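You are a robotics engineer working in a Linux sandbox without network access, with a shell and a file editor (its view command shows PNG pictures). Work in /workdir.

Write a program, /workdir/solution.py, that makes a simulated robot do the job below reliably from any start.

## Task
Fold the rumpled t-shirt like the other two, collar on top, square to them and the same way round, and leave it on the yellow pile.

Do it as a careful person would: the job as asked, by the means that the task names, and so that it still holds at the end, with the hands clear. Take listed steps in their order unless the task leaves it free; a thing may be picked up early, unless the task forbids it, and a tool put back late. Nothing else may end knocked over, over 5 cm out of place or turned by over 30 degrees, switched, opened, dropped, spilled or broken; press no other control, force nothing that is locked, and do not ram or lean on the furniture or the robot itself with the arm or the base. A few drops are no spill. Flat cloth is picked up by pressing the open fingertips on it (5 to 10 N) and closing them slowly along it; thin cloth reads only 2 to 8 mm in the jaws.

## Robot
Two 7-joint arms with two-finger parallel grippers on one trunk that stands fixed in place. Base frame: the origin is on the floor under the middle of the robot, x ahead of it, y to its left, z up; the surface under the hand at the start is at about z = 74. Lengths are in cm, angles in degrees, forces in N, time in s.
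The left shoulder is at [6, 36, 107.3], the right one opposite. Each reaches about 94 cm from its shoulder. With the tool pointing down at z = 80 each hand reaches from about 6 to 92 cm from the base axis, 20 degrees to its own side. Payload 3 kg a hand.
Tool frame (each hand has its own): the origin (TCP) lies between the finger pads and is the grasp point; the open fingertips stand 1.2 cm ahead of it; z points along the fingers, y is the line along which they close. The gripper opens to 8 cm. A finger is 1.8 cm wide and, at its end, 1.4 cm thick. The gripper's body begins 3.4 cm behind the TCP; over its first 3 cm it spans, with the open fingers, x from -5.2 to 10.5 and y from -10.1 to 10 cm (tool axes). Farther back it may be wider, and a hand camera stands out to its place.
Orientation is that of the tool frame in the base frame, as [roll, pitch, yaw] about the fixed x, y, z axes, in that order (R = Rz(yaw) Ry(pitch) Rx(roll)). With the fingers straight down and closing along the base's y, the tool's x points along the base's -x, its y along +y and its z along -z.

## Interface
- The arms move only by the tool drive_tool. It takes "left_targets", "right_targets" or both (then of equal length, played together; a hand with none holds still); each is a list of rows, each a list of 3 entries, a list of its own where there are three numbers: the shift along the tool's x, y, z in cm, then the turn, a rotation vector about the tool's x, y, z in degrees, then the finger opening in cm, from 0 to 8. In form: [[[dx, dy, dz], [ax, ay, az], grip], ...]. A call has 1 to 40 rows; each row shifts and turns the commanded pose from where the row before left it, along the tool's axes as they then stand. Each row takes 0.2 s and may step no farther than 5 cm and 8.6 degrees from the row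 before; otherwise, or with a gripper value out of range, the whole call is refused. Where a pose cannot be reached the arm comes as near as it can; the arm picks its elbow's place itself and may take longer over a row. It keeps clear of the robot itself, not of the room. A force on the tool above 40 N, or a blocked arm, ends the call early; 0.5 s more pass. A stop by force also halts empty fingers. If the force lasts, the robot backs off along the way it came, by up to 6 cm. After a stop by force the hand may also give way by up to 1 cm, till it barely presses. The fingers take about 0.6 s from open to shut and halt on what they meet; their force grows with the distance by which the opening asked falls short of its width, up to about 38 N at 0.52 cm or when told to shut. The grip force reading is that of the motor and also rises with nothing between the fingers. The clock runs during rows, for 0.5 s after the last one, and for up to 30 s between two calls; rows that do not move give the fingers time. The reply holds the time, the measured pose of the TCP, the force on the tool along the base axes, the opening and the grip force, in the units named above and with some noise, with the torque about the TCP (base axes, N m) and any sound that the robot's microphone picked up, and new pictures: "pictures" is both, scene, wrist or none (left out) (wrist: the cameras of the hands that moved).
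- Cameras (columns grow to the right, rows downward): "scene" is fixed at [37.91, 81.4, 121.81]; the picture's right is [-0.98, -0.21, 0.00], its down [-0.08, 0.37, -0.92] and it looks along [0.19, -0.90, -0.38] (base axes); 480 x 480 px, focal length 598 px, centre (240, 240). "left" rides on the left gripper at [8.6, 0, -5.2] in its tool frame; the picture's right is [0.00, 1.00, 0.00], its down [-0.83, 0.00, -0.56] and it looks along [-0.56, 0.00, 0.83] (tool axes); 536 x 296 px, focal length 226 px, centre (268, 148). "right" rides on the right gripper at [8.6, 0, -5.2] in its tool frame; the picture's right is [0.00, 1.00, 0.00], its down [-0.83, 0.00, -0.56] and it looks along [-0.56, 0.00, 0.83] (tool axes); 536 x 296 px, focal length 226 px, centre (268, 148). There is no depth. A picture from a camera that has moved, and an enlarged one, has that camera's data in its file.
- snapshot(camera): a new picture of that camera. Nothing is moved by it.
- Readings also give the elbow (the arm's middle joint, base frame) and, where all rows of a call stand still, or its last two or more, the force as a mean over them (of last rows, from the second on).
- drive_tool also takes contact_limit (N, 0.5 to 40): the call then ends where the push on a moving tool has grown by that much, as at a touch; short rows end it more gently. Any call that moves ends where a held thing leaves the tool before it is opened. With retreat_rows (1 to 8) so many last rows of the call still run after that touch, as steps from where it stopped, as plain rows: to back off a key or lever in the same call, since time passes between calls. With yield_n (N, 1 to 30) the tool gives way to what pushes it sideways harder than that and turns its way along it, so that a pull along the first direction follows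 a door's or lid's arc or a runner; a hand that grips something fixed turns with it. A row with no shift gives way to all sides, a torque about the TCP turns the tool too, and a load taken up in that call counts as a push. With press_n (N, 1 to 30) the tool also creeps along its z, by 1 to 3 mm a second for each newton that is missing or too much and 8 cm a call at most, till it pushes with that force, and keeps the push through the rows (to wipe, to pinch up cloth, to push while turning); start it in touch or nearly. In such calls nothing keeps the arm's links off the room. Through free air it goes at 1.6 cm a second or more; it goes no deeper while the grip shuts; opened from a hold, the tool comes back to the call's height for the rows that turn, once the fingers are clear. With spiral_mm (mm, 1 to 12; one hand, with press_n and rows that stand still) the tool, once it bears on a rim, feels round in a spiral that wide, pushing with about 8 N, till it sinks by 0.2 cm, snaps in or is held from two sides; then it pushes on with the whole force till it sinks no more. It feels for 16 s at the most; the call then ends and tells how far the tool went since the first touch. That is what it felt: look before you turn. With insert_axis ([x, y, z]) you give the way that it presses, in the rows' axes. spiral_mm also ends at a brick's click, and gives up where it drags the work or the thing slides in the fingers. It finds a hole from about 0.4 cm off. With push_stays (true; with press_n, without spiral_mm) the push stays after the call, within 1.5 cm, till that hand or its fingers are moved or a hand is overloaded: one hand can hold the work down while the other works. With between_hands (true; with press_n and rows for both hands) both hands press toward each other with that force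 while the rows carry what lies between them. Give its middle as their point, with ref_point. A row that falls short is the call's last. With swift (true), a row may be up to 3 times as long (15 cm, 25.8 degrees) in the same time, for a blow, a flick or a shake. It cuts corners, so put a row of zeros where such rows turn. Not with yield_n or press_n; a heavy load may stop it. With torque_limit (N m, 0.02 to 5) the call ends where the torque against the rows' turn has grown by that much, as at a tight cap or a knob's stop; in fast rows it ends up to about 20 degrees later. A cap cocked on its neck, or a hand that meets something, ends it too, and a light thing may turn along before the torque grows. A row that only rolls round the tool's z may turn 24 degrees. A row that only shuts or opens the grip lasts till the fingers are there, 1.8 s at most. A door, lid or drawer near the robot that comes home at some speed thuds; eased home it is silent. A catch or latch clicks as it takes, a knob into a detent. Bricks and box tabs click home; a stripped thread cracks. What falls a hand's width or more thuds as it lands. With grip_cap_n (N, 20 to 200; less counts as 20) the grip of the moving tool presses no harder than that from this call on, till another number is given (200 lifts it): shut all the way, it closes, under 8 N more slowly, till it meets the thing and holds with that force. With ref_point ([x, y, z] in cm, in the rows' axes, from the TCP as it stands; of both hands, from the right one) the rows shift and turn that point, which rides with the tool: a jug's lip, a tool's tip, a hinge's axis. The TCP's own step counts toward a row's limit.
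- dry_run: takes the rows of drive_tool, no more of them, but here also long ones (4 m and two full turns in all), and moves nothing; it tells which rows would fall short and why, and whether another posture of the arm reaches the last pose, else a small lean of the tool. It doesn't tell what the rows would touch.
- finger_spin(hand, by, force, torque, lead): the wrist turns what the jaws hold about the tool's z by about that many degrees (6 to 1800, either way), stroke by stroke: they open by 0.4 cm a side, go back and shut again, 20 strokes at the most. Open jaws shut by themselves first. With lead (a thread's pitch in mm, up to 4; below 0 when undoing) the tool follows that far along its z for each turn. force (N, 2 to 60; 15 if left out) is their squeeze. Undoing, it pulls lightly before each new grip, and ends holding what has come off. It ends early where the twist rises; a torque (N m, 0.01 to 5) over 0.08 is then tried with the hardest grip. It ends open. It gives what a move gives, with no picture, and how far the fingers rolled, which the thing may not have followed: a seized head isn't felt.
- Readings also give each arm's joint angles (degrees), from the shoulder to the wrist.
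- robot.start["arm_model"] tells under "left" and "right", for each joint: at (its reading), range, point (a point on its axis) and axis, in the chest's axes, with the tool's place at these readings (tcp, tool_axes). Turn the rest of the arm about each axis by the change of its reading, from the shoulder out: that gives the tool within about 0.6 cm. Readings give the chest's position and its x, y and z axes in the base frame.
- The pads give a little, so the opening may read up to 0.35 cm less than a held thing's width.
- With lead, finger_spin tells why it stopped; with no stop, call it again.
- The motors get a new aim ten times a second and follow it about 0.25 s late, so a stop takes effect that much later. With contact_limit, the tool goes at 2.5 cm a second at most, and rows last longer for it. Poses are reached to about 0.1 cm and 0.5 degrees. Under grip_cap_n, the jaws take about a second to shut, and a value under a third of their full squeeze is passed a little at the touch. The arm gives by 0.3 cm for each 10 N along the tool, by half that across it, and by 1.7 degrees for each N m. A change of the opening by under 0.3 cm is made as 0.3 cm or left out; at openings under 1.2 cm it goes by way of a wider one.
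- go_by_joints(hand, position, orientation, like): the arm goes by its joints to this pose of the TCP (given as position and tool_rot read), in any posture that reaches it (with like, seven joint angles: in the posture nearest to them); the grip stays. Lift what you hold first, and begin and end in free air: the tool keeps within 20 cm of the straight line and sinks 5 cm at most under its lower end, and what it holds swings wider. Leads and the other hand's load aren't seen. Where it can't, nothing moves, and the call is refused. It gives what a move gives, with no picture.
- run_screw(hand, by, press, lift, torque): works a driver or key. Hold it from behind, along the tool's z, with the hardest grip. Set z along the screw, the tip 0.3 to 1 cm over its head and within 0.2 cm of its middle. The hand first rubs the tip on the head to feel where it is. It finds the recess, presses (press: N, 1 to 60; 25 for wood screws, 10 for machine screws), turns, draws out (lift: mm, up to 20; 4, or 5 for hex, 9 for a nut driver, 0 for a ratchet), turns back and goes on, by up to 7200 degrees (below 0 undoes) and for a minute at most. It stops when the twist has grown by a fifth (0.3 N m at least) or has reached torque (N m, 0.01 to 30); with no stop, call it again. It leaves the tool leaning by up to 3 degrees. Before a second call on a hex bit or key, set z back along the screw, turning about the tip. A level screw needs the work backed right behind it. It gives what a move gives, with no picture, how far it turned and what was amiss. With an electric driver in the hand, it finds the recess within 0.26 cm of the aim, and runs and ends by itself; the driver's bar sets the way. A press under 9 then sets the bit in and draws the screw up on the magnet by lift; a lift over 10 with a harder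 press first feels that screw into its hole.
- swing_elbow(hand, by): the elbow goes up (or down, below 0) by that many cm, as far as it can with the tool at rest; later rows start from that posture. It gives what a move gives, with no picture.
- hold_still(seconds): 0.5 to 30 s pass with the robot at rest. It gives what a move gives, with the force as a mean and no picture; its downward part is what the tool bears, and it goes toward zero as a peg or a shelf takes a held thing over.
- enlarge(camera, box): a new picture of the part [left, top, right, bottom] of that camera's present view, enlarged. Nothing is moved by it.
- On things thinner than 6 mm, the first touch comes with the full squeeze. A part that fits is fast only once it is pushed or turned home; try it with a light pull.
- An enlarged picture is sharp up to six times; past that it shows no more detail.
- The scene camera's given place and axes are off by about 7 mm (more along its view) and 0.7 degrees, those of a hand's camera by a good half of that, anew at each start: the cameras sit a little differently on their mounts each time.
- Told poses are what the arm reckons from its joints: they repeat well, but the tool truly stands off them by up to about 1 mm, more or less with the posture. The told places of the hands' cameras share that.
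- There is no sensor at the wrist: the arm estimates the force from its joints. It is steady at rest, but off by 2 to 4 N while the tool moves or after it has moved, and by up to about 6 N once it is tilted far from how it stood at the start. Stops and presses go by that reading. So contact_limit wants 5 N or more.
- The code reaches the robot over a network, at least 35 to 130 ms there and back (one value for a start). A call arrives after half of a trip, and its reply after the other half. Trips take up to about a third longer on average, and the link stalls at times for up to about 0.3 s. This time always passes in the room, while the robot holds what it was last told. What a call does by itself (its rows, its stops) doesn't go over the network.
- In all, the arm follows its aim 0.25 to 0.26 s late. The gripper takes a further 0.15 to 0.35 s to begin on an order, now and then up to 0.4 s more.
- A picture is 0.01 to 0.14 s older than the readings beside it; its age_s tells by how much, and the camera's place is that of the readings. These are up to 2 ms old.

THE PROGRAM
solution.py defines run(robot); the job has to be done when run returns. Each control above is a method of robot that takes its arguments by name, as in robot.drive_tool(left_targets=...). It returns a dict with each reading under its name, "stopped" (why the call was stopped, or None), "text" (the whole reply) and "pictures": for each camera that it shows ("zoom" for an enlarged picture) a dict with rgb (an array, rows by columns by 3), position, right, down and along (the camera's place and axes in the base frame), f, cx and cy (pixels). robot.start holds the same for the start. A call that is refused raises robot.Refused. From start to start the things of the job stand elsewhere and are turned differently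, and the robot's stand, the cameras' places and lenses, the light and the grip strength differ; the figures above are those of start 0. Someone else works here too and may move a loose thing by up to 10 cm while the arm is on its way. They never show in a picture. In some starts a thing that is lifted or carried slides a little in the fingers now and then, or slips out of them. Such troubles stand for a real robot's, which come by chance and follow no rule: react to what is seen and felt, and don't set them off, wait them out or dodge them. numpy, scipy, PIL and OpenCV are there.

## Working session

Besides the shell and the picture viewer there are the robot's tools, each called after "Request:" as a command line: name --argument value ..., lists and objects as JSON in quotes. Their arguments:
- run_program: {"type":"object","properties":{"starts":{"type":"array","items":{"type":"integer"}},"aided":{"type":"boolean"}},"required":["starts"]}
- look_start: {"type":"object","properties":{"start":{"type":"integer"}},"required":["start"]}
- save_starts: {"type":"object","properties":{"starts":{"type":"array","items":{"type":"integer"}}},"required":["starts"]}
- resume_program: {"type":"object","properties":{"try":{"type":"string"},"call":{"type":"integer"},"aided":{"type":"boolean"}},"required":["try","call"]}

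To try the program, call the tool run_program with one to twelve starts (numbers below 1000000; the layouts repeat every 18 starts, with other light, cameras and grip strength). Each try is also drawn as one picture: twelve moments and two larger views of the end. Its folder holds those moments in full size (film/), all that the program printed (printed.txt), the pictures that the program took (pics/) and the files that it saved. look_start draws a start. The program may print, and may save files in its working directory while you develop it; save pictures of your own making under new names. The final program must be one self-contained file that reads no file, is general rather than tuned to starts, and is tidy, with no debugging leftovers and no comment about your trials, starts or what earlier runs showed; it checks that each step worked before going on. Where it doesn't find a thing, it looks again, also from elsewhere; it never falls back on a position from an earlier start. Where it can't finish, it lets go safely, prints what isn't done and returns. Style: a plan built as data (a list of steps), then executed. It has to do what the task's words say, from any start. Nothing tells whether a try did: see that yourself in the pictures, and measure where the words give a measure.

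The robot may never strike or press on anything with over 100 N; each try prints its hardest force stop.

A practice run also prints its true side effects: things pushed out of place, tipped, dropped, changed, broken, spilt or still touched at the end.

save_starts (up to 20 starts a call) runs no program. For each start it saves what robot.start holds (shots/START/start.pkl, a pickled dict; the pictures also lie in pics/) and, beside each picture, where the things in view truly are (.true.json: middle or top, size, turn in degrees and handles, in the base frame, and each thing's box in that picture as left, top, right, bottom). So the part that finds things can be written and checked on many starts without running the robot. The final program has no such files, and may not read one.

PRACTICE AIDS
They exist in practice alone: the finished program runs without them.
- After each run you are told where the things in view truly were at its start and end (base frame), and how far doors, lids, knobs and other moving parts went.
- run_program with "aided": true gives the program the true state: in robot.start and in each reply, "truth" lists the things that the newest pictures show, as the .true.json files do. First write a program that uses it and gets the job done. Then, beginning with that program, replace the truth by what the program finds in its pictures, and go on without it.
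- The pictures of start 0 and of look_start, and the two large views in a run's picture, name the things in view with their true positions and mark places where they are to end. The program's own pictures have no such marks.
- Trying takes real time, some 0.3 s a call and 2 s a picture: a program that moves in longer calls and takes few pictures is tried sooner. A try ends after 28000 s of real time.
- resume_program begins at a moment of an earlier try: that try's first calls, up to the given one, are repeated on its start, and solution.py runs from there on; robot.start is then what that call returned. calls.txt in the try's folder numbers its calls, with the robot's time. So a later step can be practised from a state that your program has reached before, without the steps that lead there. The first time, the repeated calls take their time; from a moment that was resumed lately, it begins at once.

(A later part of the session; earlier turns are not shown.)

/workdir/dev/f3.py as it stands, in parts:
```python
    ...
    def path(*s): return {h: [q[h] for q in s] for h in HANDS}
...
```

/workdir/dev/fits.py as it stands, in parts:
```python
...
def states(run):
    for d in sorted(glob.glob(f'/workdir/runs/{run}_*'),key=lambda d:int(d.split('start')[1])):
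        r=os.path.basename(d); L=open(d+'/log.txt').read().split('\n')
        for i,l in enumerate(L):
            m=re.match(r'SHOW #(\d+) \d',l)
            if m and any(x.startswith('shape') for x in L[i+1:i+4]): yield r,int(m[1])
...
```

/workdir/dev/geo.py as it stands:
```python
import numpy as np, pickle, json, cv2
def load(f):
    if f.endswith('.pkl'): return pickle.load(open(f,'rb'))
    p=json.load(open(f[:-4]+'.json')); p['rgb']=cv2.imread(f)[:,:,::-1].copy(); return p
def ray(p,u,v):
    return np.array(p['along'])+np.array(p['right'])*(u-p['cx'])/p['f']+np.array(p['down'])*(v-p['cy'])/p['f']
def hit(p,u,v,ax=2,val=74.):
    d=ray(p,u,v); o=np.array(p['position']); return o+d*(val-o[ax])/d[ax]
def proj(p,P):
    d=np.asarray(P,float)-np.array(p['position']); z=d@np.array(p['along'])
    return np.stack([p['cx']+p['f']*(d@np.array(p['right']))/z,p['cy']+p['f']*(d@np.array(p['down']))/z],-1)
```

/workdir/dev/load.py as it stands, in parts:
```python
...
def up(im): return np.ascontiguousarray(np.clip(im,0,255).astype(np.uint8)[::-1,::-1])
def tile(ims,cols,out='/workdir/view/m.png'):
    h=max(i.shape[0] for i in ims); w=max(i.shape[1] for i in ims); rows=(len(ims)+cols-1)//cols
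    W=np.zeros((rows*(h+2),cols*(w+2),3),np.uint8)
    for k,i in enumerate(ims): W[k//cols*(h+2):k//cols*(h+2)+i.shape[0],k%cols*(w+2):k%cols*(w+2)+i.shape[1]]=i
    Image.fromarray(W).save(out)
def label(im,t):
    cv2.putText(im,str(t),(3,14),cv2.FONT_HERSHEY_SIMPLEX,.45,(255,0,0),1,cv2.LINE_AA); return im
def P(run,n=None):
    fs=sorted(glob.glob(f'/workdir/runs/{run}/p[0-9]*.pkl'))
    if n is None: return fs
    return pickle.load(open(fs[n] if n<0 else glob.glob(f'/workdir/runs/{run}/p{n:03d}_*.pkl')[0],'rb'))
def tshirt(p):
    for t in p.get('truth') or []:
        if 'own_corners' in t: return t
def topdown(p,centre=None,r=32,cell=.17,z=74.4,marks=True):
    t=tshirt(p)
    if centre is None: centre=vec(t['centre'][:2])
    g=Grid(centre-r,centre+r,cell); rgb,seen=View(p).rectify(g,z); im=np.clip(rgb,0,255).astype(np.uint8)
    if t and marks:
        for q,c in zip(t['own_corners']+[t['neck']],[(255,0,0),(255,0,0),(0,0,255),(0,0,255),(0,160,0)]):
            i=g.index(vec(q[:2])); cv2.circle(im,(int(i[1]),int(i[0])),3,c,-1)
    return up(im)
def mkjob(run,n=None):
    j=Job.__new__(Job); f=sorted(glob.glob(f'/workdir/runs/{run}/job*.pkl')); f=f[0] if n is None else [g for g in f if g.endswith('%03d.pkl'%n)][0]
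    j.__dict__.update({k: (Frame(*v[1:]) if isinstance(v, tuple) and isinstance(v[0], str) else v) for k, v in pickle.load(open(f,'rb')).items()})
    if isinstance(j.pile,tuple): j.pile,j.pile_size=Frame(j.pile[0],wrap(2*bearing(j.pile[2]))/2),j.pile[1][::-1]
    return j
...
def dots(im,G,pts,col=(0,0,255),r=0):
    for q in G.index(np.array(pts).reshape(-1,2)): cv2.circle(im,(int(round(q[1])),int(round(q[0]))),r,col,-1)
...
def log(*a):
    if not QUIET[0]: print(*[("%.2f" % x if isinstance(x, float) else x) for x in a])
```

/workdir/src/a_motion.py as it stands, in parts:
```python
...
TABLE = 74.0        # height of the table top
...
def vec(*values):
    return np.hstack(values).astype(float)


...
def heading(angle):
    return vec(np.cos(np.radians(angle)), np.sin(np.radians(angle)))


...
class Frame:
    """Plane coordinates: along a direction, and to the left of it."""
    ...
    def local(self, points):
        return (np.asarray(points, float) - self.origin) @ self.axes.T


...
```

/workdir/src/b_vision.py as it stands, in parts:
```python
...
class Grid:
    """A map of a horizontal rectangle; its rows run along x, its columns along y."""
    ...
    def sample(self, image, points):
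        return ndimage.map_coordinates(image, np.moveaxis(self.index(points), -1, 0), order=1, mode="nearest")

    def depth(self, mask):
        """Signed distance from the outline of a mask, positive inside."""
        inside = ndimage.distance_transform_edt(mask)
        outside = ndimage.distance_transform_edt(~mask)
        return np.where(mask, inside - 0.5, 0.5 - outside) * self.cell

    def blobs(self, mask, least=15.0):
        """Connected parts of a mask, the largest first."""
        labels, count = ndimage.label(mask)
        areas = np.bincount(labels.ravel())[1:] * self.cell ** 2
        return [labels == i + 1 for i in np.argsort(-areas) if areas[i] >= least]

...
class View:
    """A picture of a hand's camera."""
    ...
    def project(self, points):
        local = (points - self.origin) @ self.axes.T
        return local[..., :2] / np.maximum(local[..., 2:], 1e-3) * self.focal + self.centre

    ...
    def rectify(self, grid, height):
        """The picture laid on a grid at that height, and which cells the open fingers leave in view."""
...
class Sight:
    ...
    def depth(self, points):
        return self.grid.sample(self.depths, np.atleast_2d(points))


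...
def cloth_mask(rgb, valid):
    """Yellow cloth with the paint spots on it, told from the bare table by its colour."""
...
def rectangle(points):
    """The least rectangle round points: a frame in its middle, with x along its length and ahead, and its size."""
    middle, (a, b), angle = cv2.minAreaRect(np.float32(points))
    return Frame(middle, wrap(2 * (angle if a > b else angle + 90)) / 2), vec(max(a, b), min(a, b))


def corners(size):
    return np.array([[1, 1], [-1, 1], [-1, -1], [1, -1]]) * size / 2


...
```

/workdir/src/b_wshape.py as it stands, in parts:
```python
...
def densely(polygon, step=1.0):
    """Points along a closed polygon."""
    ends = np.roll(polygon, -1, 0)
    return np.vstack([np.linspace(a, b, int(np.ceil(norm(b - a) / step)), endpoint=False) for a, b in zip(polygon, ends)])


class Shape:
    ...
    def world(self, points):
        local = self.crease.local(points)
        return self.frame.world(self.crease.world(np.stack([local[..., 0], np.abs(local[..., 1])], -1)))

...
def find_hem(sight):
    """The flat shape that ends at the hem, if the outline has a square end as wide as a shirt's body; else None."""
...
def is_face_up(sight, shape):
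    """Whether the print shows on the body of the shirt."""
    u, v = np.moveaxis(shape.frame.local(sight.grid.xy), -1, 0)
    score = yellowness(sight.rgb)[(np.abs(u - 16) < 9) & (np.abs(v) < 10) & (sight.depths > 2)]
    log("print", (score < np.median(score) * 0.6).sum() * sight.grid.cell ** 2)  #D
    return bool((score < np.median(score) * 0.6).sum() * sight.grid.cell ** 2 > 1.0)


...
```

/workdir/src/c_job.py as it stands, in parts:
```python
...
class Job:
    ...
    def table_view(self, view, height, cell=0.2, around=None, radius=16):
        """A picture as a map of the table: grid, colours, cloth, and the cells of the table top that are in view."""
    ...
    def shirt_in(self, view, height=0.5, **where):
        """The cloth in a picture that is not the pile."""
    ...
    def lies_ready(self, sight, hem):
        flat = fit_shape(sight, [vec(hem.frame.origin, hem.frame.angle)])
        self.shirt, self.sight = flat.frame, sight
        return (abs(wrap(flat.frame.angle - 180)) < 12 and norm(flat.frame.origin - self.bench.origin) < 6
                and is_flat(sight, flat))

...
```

View /workdir/view/m.png

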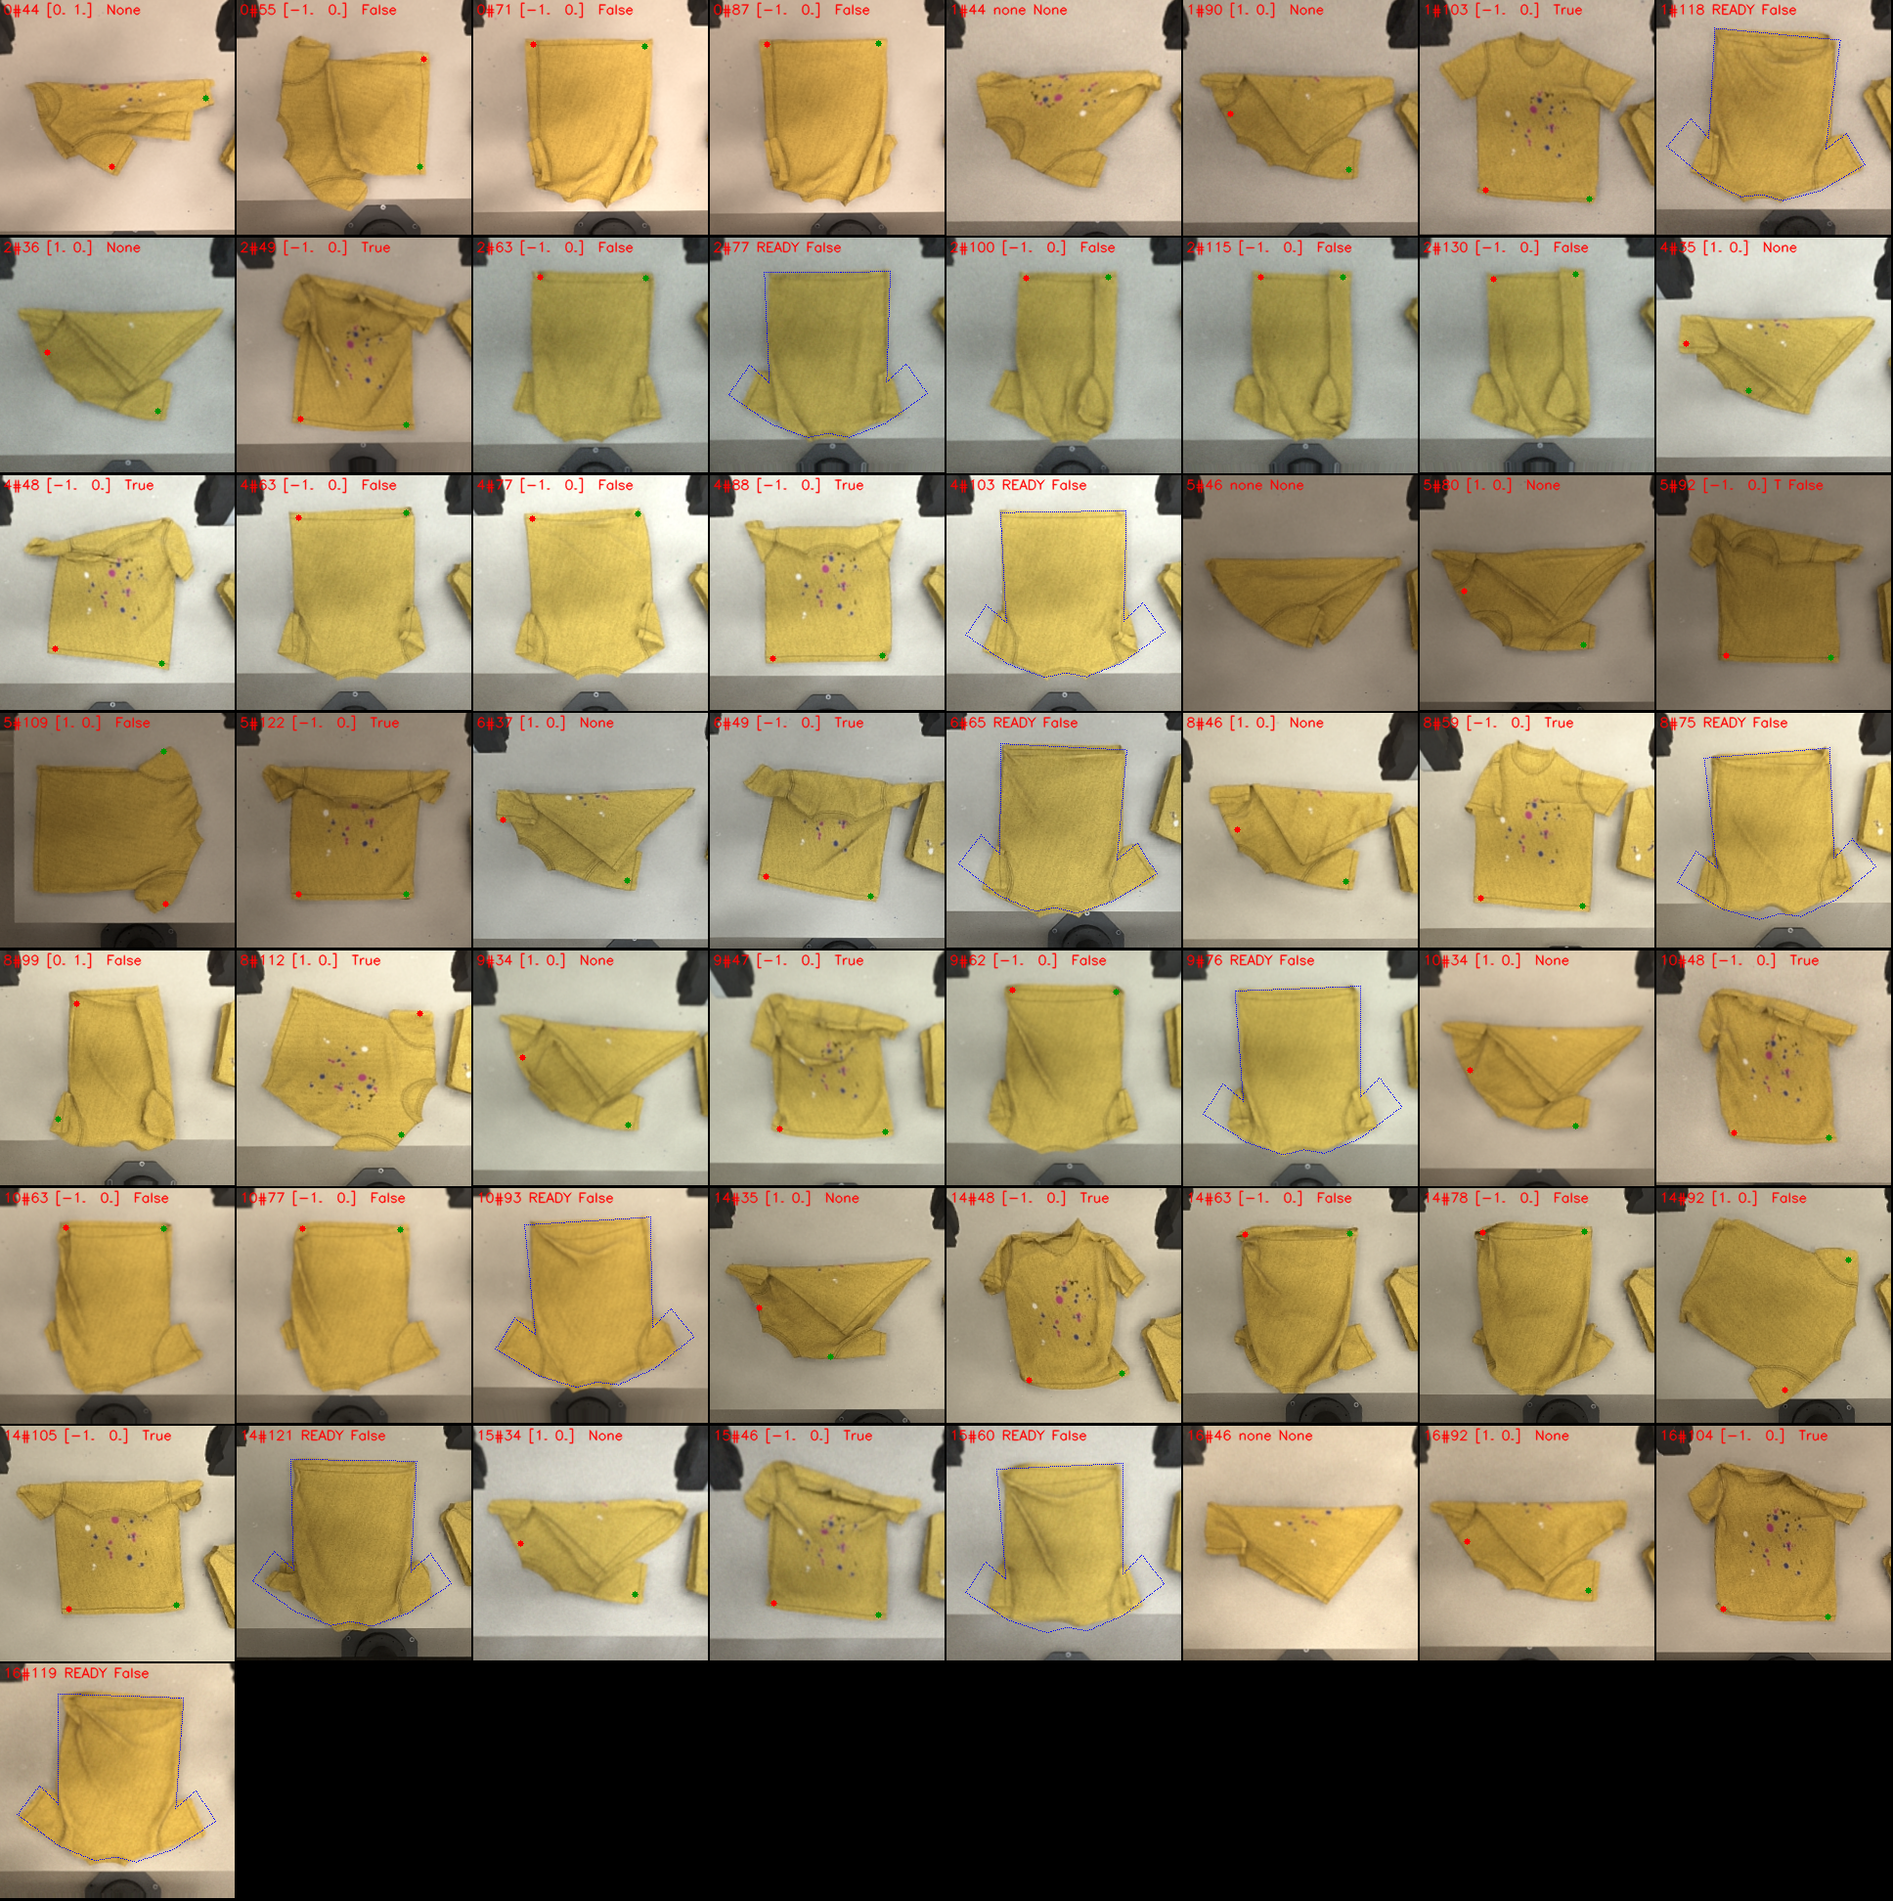

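```bash
cd /workdir && grep -h -E "^(first fold|measure|taut)" runs/028_start*/log.txt | cut -c1-190; python3 - <<'E'
exec(open('/workdir/dev/load.py').read())
ims=[]
for d in sorted(glob.glob('/workdir/runs/028_*'),key=lambda d:int(d.split('start')[1])):
    r=os.path.basename(d); step=''
    for l in open(d+'/log.txt'):
        if l.startswith('STEP'): step=l[5:19]
        m=re.match(r'SHOW #(\d+)',l)
        if m and step=='fold the other':
            p=P(r,int(m[1])); ims.append(label(topdown(p,cell=.13,r=25),r[4:]+' #'+m[1]))
tile(ims,5)
E
```

```text
taut 40.02 4.57 stopped in row 9 (right hand): the force on the tool changed by as much as was asked; the commanded pose now lies on the row's line, as far along as the tool got [0.2, -4.7, 
taut 27.03 6.92 None [0.1, -3.0, -0.3] [-0.9, 1.0, 0.8]
taut 25.92 5.34 stopped in row 10 (right hand): the force on the tool changed by as much as was asked; the commanded pose now lies on the row's line, as far along as the tool got [-0.2, -4.1
taut 26.93 4.31 stopped in row 8 (left hand): the force on the tool changed by as much as was asked; the commanded pose now lies on the row's line, as far along as the tool got [0.0, -4.1, 0
taut 43.15 6.44 stopped in row 12 (right hand): the force on the tool changed by as much as was asked; the commanded pose now lies on the row's line, as far along as the tool got [0.1, -5.3,
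taut 42.82 1.58 stopped in row 5 (right hand): the force on the tool changed by as much as was asked; the commanded pose now lies on the row's line, as far along as the tool got [-0.1, -1.5,
taut 42.66 4.63 stopped in row 9 (right hand): the force on the tool changed by as much as was asked; the commanded pose now lies on the row's line, as far along as the tool got [0.0, -3.6, 
taut 31.06 6.12 stopped in row 10 (left hand): the force on the tool changed by as much as was asked; the commanded pose now lies on the row's line, as far along as the tool got [0.8, -3.9, 
taut 25.29 4.33 stopped in row 8 (left hand): the force on the tool changed by as much as was asked; the commanded pose now lies on the row's line, as far along as the tool got [0.9, -3.0, -
first fold 0.94 [8.8 8.9 9.  8.8 8.6 8.5 8.4 8.1 7.9 7.7 7.6] [-0.1 -0.9] -0.27
measure -6.47 [44.8 20.1] width 19.51 sides [-0.3 -0.3] [0.7 0.3]
measure -6.61 [44.2 20.3] width 19.51 sides [-0.5 -0.6] [0.8 0.3]
taut 44.76 7.43 stopped in row 12 (right hand): the force on the tool changed by as much as was asked; the commanded pose now lies on the row's line, as far along as the tool got [-1.3, -3.5
taut 27.58 6.92 None [-0.5, -3.9, -1.6] [-0.8, 5.0, 0.9]
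taut 22.83 4.83 stopped in row 9 (right hand): the force on the tool changed by as much as was asked; the commanded pose now lies on the row's line, as far along as the tool got [-0.1, -3.3,
taut 23.80 6.84 stopped in row 10 (right hand): the force on the tool changed by as much as was asked; the commanded pose now lies on the row's line, as far along as the tool got [-0.7, -3.9
first fold 0.97 [9.2 9.1 9.  8.9 8.8 8.7 8.9 8.8 8.7 8.6 8.7] [ 0.3 -1.4] -1.86
measure 4.76 [43.6 20.2] width 19.47 sides [-0.5 -0.2] [0.8 0.2]
measure 4.76 [22.9 19.9] width 19.62 sides [-0.1 -0.2] [0.1 0.1]
taut 44.36 6.55 stopped in row 12 (right hand): the force on the tool changed by as much as was asked; the commanded pose now lies on the row's line, as far along as the tool got [-0.5, -4.2
taut 20.45 4.64 stopped in row 9 (left hand): the force on the tool changed by as much as was asked; the commanded pose now lies on the row's line, as far along as the tool got [-1.0, -3.4, 
taut 21.93 6.47 stopped in row 10 (left hand): the force on the tool changed by as much as was asked; the commanded pose now lies on the row's line, as far along as the tool got [0.6, -4.2, 
taut 25.42 3.05 stopped in row 7 (right hand): the force on the tool changed by as much as was asked; the commanded pose now lies on the row's line, as far along as the tool got [-0.4, -1.6,
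taut 27.60 6.59 stopped in row 10 (left hand): the force on the tool changed by as much as was asked; the commanded pose now lies on the row's line, as far along as the tool got [-0.5, -3.6,
taut 35.51 5.47 stopped in row 10 (left hand): the force on the tool changed by as much as was asked; the commanded pose now lies on the row's line, as far along as the tool got [-0.8, -2.2,
taut 25.98 3.70 stopped in row 7 (right hand): the force on the tool changed by as much as was asked; the commanded pose now lies on the row's line, as far along as the tool got [-1.3, -1.0,
first fold 0.76 [5.6 6.3 6.9 7.  7.  6.7 6.6 6.4 6.3 6.1 6. ] [ 0.3 -2. ] 2.05
taut 42.87 6.35 stopped in row 12 (left hand): the force on the tool changed by as much as was asked; the commanded pose now lies on the row's line, as far along as the tool got [0.9, -3.1, 
taut 29.39 6.72 stopped in row 10 (right hand): the force on the tool changed by as much as was asked; the commanded pose now lies on the row's line, as far along as the tool got [1.7, -5.0,
taut 25.43 3.83 stopped in row 8 (left hand): the force on the tool changed by as much as was asked; the commanded pose now lies on the row's line, as far along as the tool got [-0.1, -2.5, 
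first fold 0.90 [8.3 8.4 8.4 8.3 8.5 8.6 8.4 8.3 8.3 8.2 8.1] [ 0.2 -2.2] -1.52
measure 0.00 [38.4 20.6] width 18.70 sides [-1.3 -0.4] [2.3 0.4]
measure 0.00 [19.  21.2] width 20.00 sides [-0.6 -0.4] [0.6 0.2]
taut 42.03 4.81 stopped in row 9 (left hand): the force on the tool changed by as much as was asked; the commanded pose now lies on the row's line, as far along as the tool got [-1.1, -2.3, 
taut 42.71 4.23 stopped in row 8 (right hand): the force on the tool changed by as much as was asked; the commanded pose now lies on the row's line, as far along as the tool got [0.2, -2.0, 
taut 31.09 4.53 stopped in row 9 (left hand): the force on the tool changed by as much as was asked; the commanded pose now lies on the row's line, as far along as the tool got [-0.1, -1.7, 
taut 25.29 4.27 stopped in row 8 (left hand): the force on the tool changed by as much as was asked; the commanded pose now lies on the row's line, as far along as the tool got [-2.0, -2.6, 
first fold 0.88 [8.1 8.1 8.3 8.2 8.2 8.1 8.  8.  8.  8.2 8.1] [-0.2 -1.9] -1.65
measure 0.00 [44.2 20.6] width 19.00 sides [-0.6 -1.2] [0.8 1. ]
measure 0.00 [23.4 20.2] width 19.80 sides [-0.2  0. ] [0.4 0.2]
taut 45.29 6.59 stopped in row 12 (right hand): the force on the tool changed by as much as was asked; the commanded pose now lies on the row's line, as far along as the tool got [1.2, -3.6,
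taut 29.60 5.33 stopped in row 10 (right hand): the force on the tool changed by as much as was asked; the commanded pose now lies on the row's line, as far along as the tool got [0.5, -3.3,
taut 25.79 4.35 stopped in row 8 (right hand): the force on the tool changed by as much as was asked; the commanded pose now lies on the row's line, as far along as the tool got [1.0, -2.7, 
taut 25.53 2.88 stopped in row 6 (left hand): the force on the tool changed by as much as was asked; the commanded pose now lies on the row's line, as far along as the tool got [0.2, -1.0, 1
first fold 0.85 [8.9 8.7 8.4 8.3 8.  7.8 7.7 7.4 7.  6.9 6.6] [-0.4 -1.3] 2.07
taut 19.47 5.34 stopped in row 10 (right hand): the force on the tool changed by as much as was asked; the commanded pose now lies on the row's line, as far along as the tool got [1.9, -4.8,
taut 19.35 3.87 stopped in row 8 (right hand): the force on the tool changed by as much as was asked; the commanded pose now lies on the row's line, as far along as the tool got [1.6, -0.3, 
taut 43.48 5.41 stopped in row 10 (right hand): the force on the tool changed by as much as was asked; the commanded pose now lies on the row's line, as far along as the tool got [0.3, -3.0,
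taut 29.05 6.88 None [-0.8, -2.9, 0.2] [0.3, 2.6, -2.0]
taut 25.97 6.56 stopped in row 10 (right hand): the force on the tool changed by as much as was asked; the commanded pose now lies on the row's line, as far along as the tool got [-0.5, -4.6
taut 25.88 6.87 None [0.6, -2.7, -0.2] [0.7, 3.9, -0.3]
taut 34.11 5.78 stopped in row 10 (right hand): the force on the tool changed by as much as was asked; the commanded pose now lies on the row's line, as far along as the tool got [2.4, -2.7,
taut 26.94 4.98 stopped in row 9 (right hand): the force on the tool changed by as much as was asked; the commanded pose now lies on the row's line, as far along as the tool got [0.6, -4.1, 
first fold 0.94 [9.1 9.2 9.2 9.4 9.4 9.3 9.3 9.3 9.1 9.  9. ] [-0.  -0.7] -0.34
measure 0.47 [42.7 19.7] width 19.27 sides [-0.3 -0.2] [1.  0.1]
measure 0.00 [21.6 20.2] width 19.80 sides [-0.2 -0.6] [0.4 0.2]
taut 44.14 3.70 stopped in row 8 (left hand): the force on the tool changed by as much as was asked; the commanded pose now lies on the row's line, as far along as the tool got [-1.0, -1.7, 
taut 43.05 7.52 stopped in row 12 (right hand): the force on the tool changed by as much as was asked; the commanded pose now lies on the row's line, as far along as the tool got [1.3, -3.0,
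taut 31.11 5.16 stopped in row 10 (left hand): the force on the tool changed by as much as was asked; the commanded pose now lies on the row's line, as far along as the tool got [0.0, -4.0, 
taut 25.23 4.29 None [-1.5, 0.8, -0.9] [1.7, 0.6, -2.3]
taut 37.80 6.92 None [1.9, -0.3, -1.5] [-0.3, 1.1, -0.4]
taut 42.92 5.55 stopped in row 11 (right hand): the force on the tool changed by as much as was asked; the commanded pose now lies on the row's line, as far along as the tool got [-0.6, -5.3
taut 43.11 6.93 None [0.1, -3.3, 0.1] [0.6, 4.4, -0.9]
taut 25.89 4.70 stopped in row 9 (left hand): the force on the tool changed by as much as was asked; the commanded pose now lies on the row's line, as far along as the tool got [0.6, -2.4, 0
first fold 0.91 [9.3 9.7 9.7 9.7 9.6 9.5 9.4 9.3 9.1 9.  8.9] [-0.  -0.5] 0.64
measure -1.53 [42.9 19.5] width 19.18 sides [-0.2 -0.2] [0.8 0.1]
measure -2.53 [23.8 19.1] width 18.79 sides [-0.1 -0.2] [0.1 0.1]
taut 41.75 4.45 stopped in row 9 (right hand): the force on the tool changed by as much as was asked; the commanded pose now lies on the row's line, as far along as the tool got [-0.3, -4.5,
taut 28.43 4.57 stopped in row 9 (right hand): the force on the tool changed by as much as was asked; the commanded pose now lies on the row's line, as far along as the tool got [-1.0, -1.4,
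taut 24.83 5.76 stopped in row 10 (right hand): the force on the tool changed by as much as was asked; the commanded pose now lies on the row's line, as far along as the tool got [-0.3, -2.8
first fold 0.80 [7.1 7.3 7.4 7.4 7.4 7.3 7.2 7.2 7.  6.8 6.6] [ 0.  -2.3] 3.01
taut 27.45 6.11 stopped in row 10 (left hand): the force on the tool changed by as much as was asked; the commanded pose now lies on the row's line, as far along as the tool got [-0.4, -3.9,
taut 43.56 7.81 None [-0.7, -5.5, 0.7] [-0.4, 3.7, 0.0]
taut 29.43 6.90 None [-0.6, -5.2, -1.3] [-0.9, 2.9, -0.2]
taut 25.20 5.12 stopped in row 10 (right hand): the force on the tool changed by as much as was asked; the commanded pose now lies on the row's line, as far along as the tool got [0.2, -6.3,
taut 24.86 4.57 stopped in row 9 (left hand): the force on the tool changed by as much as was asked; the commanded pose now lies on the row's line, as far along as the tool got [0.2, -5.2, 0
first fold 0.92 [9.5 9.5 9.5 9.2 9.2 9.  8.7 8.3 8.1 7.8 7.6] [-0.2 -1.4] -1.57
measure 0.74 [40.2 20.4] width 19.50 sides [-0.8 -0.5] [0.5 0.2]
measure 0.00 [20.2 20. ] width 19.60 sides [-0.3 -0.1] [0.5 0.1]
```

View /workdir/view/m.png

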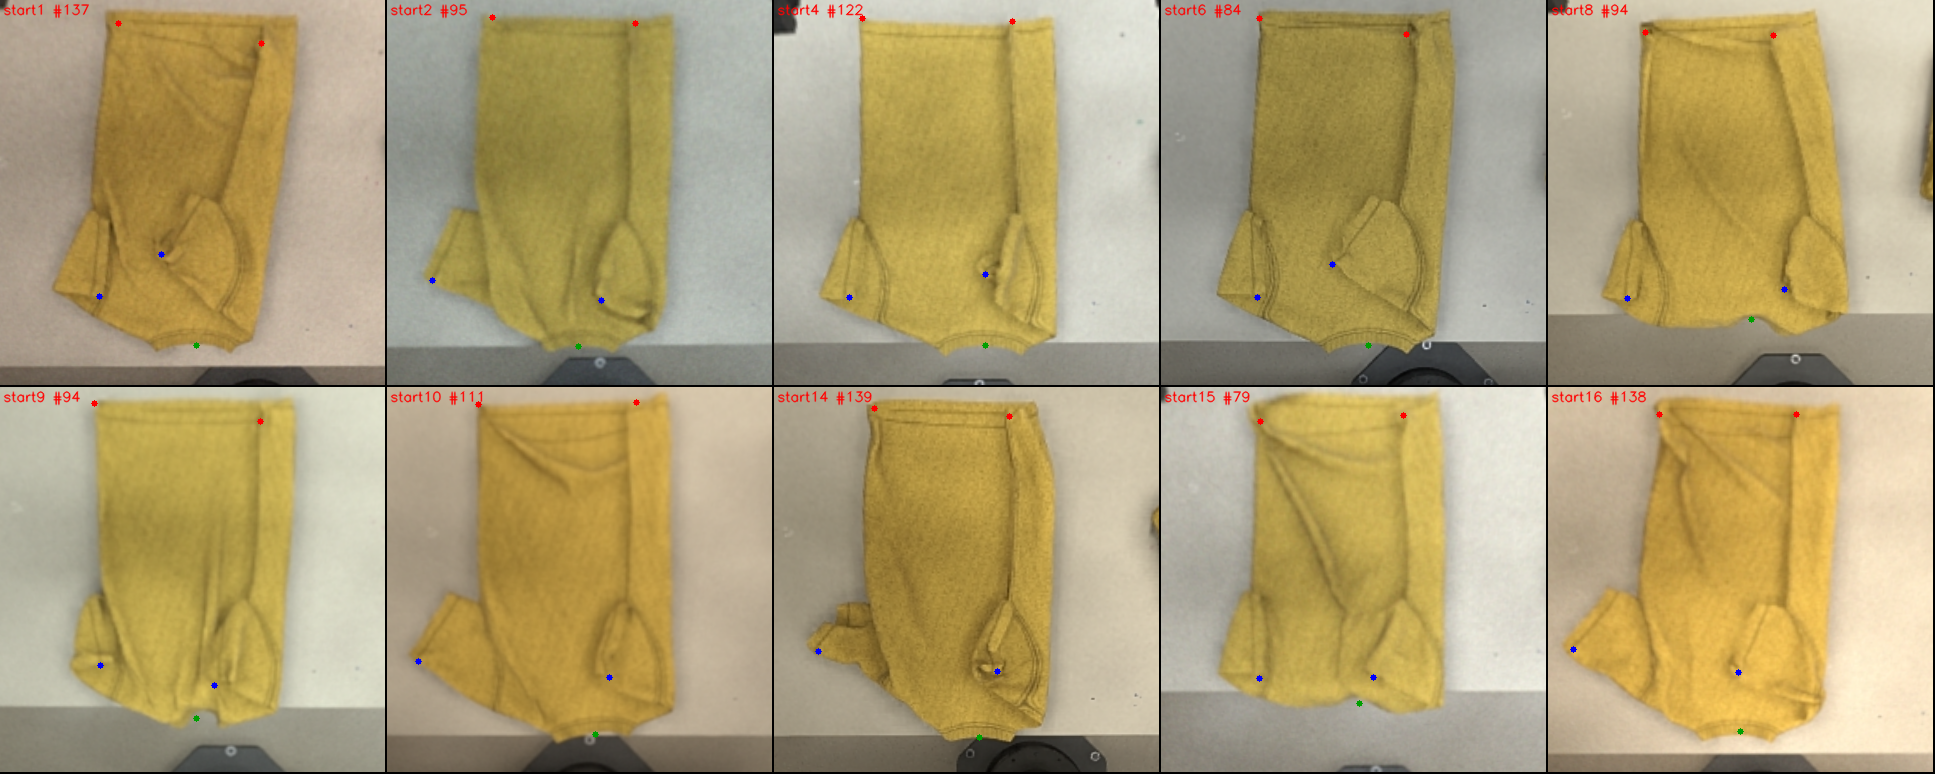

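```bash
cd /workdir && grep -h -E "^(pile |SHOW.*end)" runs/028_start*/log.txt | cut -c1-190; python3 - <<'E'
exec(open('/workdir/dev/load.py').read())
A=[];B=[]
for d in sorted(glob.glob('/workdir/runs/028_*'),key=lambda d:int(d.split('start')[1])):
    r=os.path.basename(d); ns=[int(m[1]) for l in open(d+'/log.txt') for m in [re.match(r'PILE #(\d+)',l)] if m]
    for n,ims,z in zip(ns,(A,B),(77.8,80)):
        p=P(r,n); pl=[q for q in p['truth'] if q['name']=='yellow pile' and 'centre' in q][0]; F=Frame(pl['centre'][:2],pl['yaw']+90)
        G=Grid((-16,-15),(16,15),.095); xy=G.xy; G.xy=F.world(xy); im=View(p).rectify(G,z)[0]; G.xy=xy; im=np.clip(im,0,255).astype(np.uint8)
        dots(im,G,densely(corners(vec(22.9,18.9)),1))
        ims.append(label(up(im),r[4:]+' #%d'%n))
tile(A+B,len(A))
E
```

```text
pile [ 56.5 -43.1] 3.81 [21.6 18. ]
SHOW #160 end [-13.2  -9.1] [11.4 12.6] [10.8  9. ]
pile [ 64.7 -33.3] -7.13 [21.7 17.9]
SHOW #127 end [-13.5 -10.8] [13.2 11.5] [10.9  9. ]
pile [ 48.2 -40.9] 22.75 [21.8 18.2]
pile [ 59.8 -36.2] 28.30 [22.  18.4]
SHOW #169 end [-13.5 -11.9] [11.4 11.3] [11.   9.2]
pile [ 56.9 -18.1] -17.04 [21.7 18. ]
SHOW #134 end [-13.4  -9.9] [12.2 12. ] [10.8  9. ]
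pile [ 64.5 -31.7] 0.90 [21.5 18.9]
SHOW #142 end [-12.8 -10.6] [12.8 11.5] [10.8  9.4]
```

View /workdir/view/m.png

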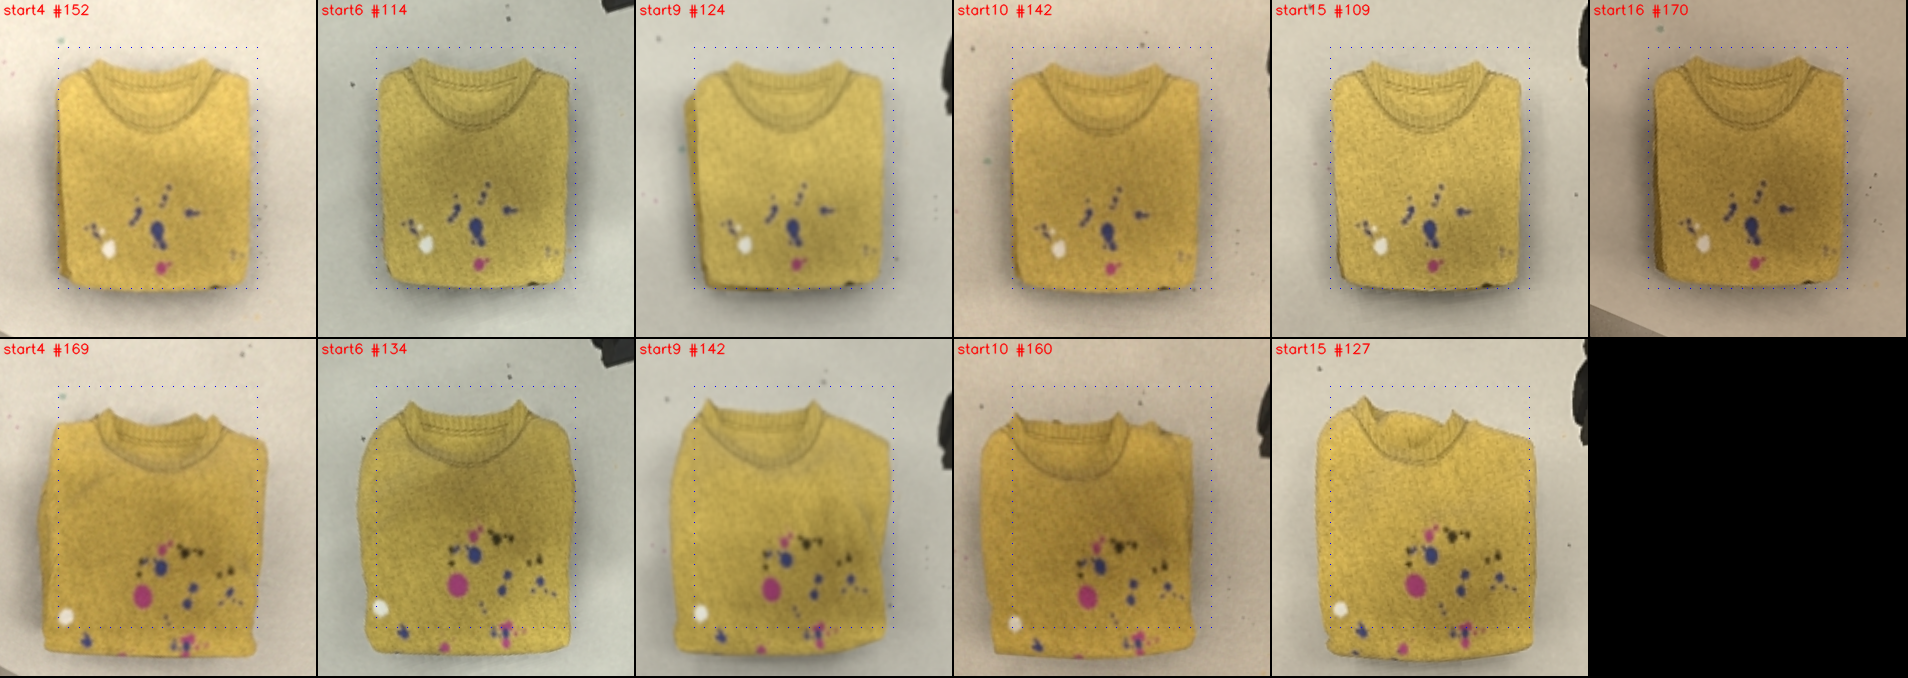

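```bash
cd /workdir && cat > dev/t6.py <<'E'
exec(open('/workdir/dev/load.py').read()); QUIET[0]=1
def find_collar(view, frame, height):
    """The lowest point of a neckline's seam that opens toward the x of a frame, and how clearly it shows."""
    grid = Grid((-18, -16), (18, 16), 0.15)
    pixels = np.float32(view.project(np.dstack([frame.world(grid.xy), np.full(grid.shape, TABLE + height)])))
    rgb = cv2.remap(view.rgb, pixels[..., 0], pixels[..., 1], cv2.INTER_LINEAR)
    light = np.log(rgb[..., :2].mean(2) + 8)
    dark = np.clip(cv2.GaussianBlur(light, (0, 0), 4) - cv2.GaussianBlur(light, (0, 0), 1.2), -0.02, 0.02)
    dark *= grid.depth(cloth_mask(rgb, light > 0)) > 0.7
    lows = Grid((0, -5), (9, 5), 0.15).xy.reshape(-1, 1, 2)
    found = []
    for radius in np.arange(4.6, 7.1, 0.3):
        arc = radius * (vec(1, 0) - heading(np.linspace(-65, 65, 40)).reshape(2, -1).T)
        scores = grid.sample(dark, lows + arc).mean(1) / 0.02
        found.append((scores.max(), *lows[np.argmax(scores), 0],radius))
    return max(found)
for d in sorted(glob.glob('/workdir/runs/02[78]_*'),key=lambda d:int(d.split('start')[1])):
    r=os.path.basename(d); ns=[int(m[1]) for l in open(d+'/log.txt') for m in [re.match(r'PILE #(\d+)',l)] if m]
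    for n,z in zip(ns,(3.2,6.5)):
        p=P(r,n); pl=[q for q in p['truth'] if q['name']=='yellow pile' and 'centre' in q][0]; F=Frame(pl['centre'][:2],pl['yaw']+90)
        out=[np.round(find_collar(View(p),Frame(F.origin,F.angle+a),z),2).tolist() for a in (0,180)]
        j=mkjob(r); g,rgb,cl,_=j.table_view(View(p),3.0 if z<4 else 6,0.15,F.origin,26); pts=g.xy[g.blobs(cl,200)[0]]; f,s=rectangle(pts)
        print(r,n,out,F.local(f.origin),round(f.angle-F.angle,1),s, F.local(pts).min(0),F.local(pts).max(0))
E
python3 dev/t6.py; python3 - <<'E'
exec(open('/workdir/dev/load.py').read()); QUIET[0]=1
exec(open('/workdir/dev/fits.py').read().split("if __name__")[0])
for run in ('027','028'):
  for r,n in states(run):
    j=mkjob(r,n); p=P(r,n)
    if not hasattr(j,'bench'): continue
    s=j.shirt_in(View(p)); hem=find_hem(s); fu=hem and is_face_up(s,hem)
    if fu is False and j.lies_ready(s,hem):
        t=tshirt(p); u,v=j.shirt.local(s.points).T
        top=u.max()
        print(r,n,'neck',j.shirt.local(t['neck'][:2]),'hem',j.shirt.local(np.array(t['own_corners'])[:2,:2]).round(1).tolist(),'top %.1f'%top,'mid',[round((v[u>top-d].min()+v[u>top-d].max())/2,1) for d in (1,2,3,5)], 'edge u %.1f'%j.shirt.local(vec(j.near,j.shirt.origin[1]))[0])
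E
```

```text
027_start0 126 [[1.0, 4.35, 0.7, 5.5], [0.4, 0.0, -0.35, 4.9]] [-0.1  0.5] 0.5 [22.2 18.5] [-11.2  -8.6] [11.   9.8]
027_start0 144 [[1.0, 4.2, 2.2, 5.8], [0.45, 0.3, -2.75, 4.6]] [-1.3  0.4] 1.6 [23.9 21.3] [-13.2 -10.2] [10.8 11.1]
028_start4 152 [[1.0, 4.05, 0.4, 5.2], [0.29, 0.0, -0.05, 4.6]] [-0.5  0.2] 0.5 [22.4 18.9] [-11.7  -9.2] [10.8  9.7]
028_start4 169 [[0.95, 3.15, -0.35, 6.4], [0.43, 0.15, 2.5, 4.6]] [-2.7  0.7] -3.2 [23.2 21.4] [-14.3 -10.3] [ 9.2 11.4]
028_start6 114 [[1.0, 4.35, 0.25, 5.5], [0.39, 0.0, -0.2, 4.9]] [-0.2  0.3] -0.0 [22.2 18.5] [-11.3  -9. ] [10.9  9.5]
028_start6 134 [[1.0, 3.75, 1.0, 6.4], [0.43, 0.3, -4.85, 5.5]] [-2.1  0.8] 0.7 [24.  20.6] [-14.1  -9.4] [10.  11.2]
028_start9 124 [[1.0, 4.05, 0.55, 4.9], [0.28, 6.0, 0.1, 5.5]] [-0.4  0.9] 0.0 [22.1 19.2] [-11.5  -8.8] [10.6 10.4]
028_start9 142 [[0.99, 3.6, 2.5, 5.2], [0.39, 7.95, -3.65, 4.6]] [-2.1  1.3] 0.0 [23.9 20.7] [-14.   -9.1] [ 9.8 11.6]
028_start10 142 [[1.0, 3.9, 0.7, 5.2], [0.28, 6.3, -0.2, 5.5]] [-0.7  0.6] -0.5 [22.1 18.4] [-11.7  -8.7] [10.4  9.7]
028_start10 160 [[0.99, 2.4, 3.7, 5.5], [0.43, 8.7, -3.8, 4.9]] [-2.8  2.3] 0.8 [23.2 20.2] [-14.4  -8. ] [ 8.8 12.4]
028_start15 109 [[1.0, 4.2, 0.55, 5.5], [0.29, 6.15, -0.05, 5.5]] [-0.4  0.2] 1.3 [22.3 18.3] [-11.5  -8.9] [10.7  9.5]
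028_start15 127 [[1.0, 3.9, 1.45, 4.9], [0.42, 6.0, -5.0, 4.6]] [-2.2  0.3] -0.1 [24.9 20.9] [-14.7 -10.1] [10.3 10.8]
028_start16 170 [[1.0, 4.35, -0.05, 5.2], [0.33, 6.9, 4.9, 4.6]] [-0.1 -0.3] 0.1 [22.2 18.6] [-11.2  -9.6] [11.  9.]
027_start0 61 neck [42.  -0.5] hem [[-0.0, -14.5], [0.1, 16.0]] top 43.5 mid [np.float64(-0.6), np.float64(-1.0), np.float64(-0.7), np.float64(-0.7)] edge u 44.2
027_start8 61 neck [39.5 -0.9] hem [[-0.4, -15.8], [0.2, 15.0]] top 37.5 mid [np.float64(1.4), np.float64(-1.2), np.float64(-1.2), np.float64(-1.2)] edge u 37.5
027_start8 76 neck [38.7 -0.9] hem [[-0.8, -15.9], [0.1, 14.9]] top 36.1 mid [np.float64(-1.1), np.float64(-1.2), np.float64(-1.2), np.float64(-1.2)] edge u 36.5
027_start8 91 neck [39.3 -1.1] hem [[-0.6, -15.5], [-0.0, 14.8]] top 37.8 mid [np.float64(9.9), np.float64(2.7), np.float64(-1.4), np.float64(-1.4)] edge u 37.1
027_start8 106 neck [39.4 -1.2] hem [[-0.9, -15.8], [0.0, 14.5]] top 37.0 mid [np.float64(4.4), np.float64(-1.2), np.float64(-1.4), np.float64(-1.4)] edge u 36.9
027_start14 90 neck [41.8 -0.2] hem [[-0.2, -14.1], [1.5, 15.3]] top 42.5 mid [np.float64(-0.4), np.float64(0.1), np.float64(0.1), np.float64(1.3)] edge u 43.5
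027_start15 81 neck [39.9  0.7] hem [[1.1, -16.1], [0.1, 14.9]] top 37.6 mid [np.float64(-4.6), np.float64(0.6), np.float64(1.2), np.float64(2.7)] edge u 37.5
027_start15 95 neck [40.5 -0.7] hem [[-0.1, -16.0], [0.7, 15.5]] top 38.3 mid [np.float64(7.1), np.float64(-0.3), np.float64(-0.5), np.float64(-0.5)] edge u 38.0
028_start1 118 neck [42.2  0.5] hem [[1.8, -14.2], [1.7, 13.2]] top 43.3 mid [np.float64(-0.5), np.float64(-1.7), np.float64(-1.7), np.float64(-1.2)] edge u 44.9
028_start2 77 neck [42.4 -1.1] hem [[0.1, -13.6], [0.5, 14.5]] top 42.4 mid [np.float64(-0.4), np.float64(-0.8), np.float64(-0.7), np.float64(1.0)] edge u 43.0
028_start4 103 neck [41.6  0.4] hem [[-0.8, -15.9], [-0.8, 15.8]] top 41.7 mid [np.float64(0.3), np.float64(0.3), np.float64(0.2), np.float64(-0.5)] edge u 42.2
028_start6 65 neck [42.7  1. ] hem [[1.3, -15.6], [1.1, 13.8]] top 42.1 mid [np.float64(-0.5), np.float64(-0.8), np.float64(-1.1), np.float64(-1.3)] edge u 42.2
028_start8 75 neck [39.3 -2. ] hem [[1.2, -13.7], [1.7, 13.9]] top 38.6 mid [np.float64(7.6), np.float64(2.8), np.float64(-0.3), np.float64(-1.1)] edge u 38.0
028_start9 76 neck [42.3 -2.2] hem [[-0.0, -15.6], [1.9, 13.0]] top 40.3 mid [np.float64(-1.0), np.float64(-0.7), np.float64(-0.1), np.float64(0.2)] edge u 40.5
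028_start10 93 neck [42.4 -1.7] hem [[-1.2, -14.8], [-0.4, 13.7]] top 42.8 mid [np.float64(-1.9), np.float64(-1.6), np.float64(-1.9), np.float64(-0.6)] edge u 43.0
028_start14 121 neck [43.2  0.1] hem [[1.1, -14.7], [0.8, 15.9]] top 42.8 mid [np.float64(0.1), np.float64(0.6), np.float64(1.1), np.float64(2.2)] edge u 43.3
028_start15 60 neck [40.5 -1.2] hem [[2.4, -13.7], [2.3, 14.0]] top 38.2 mid [np.float64(5.8), np.float64(0.4), np.float64(-0.1), np.float64(-0.3)] edge u 38.0
028_start16 119 neck [42.2 -1.6] hem [[1.7, -14.3], [0.8, 14.6]] top 43.4 mid [np.float64(-2.2), np.float64(-2.1), np.float64(-1.8), np.float64(-1.1)] edge u 44.9
```

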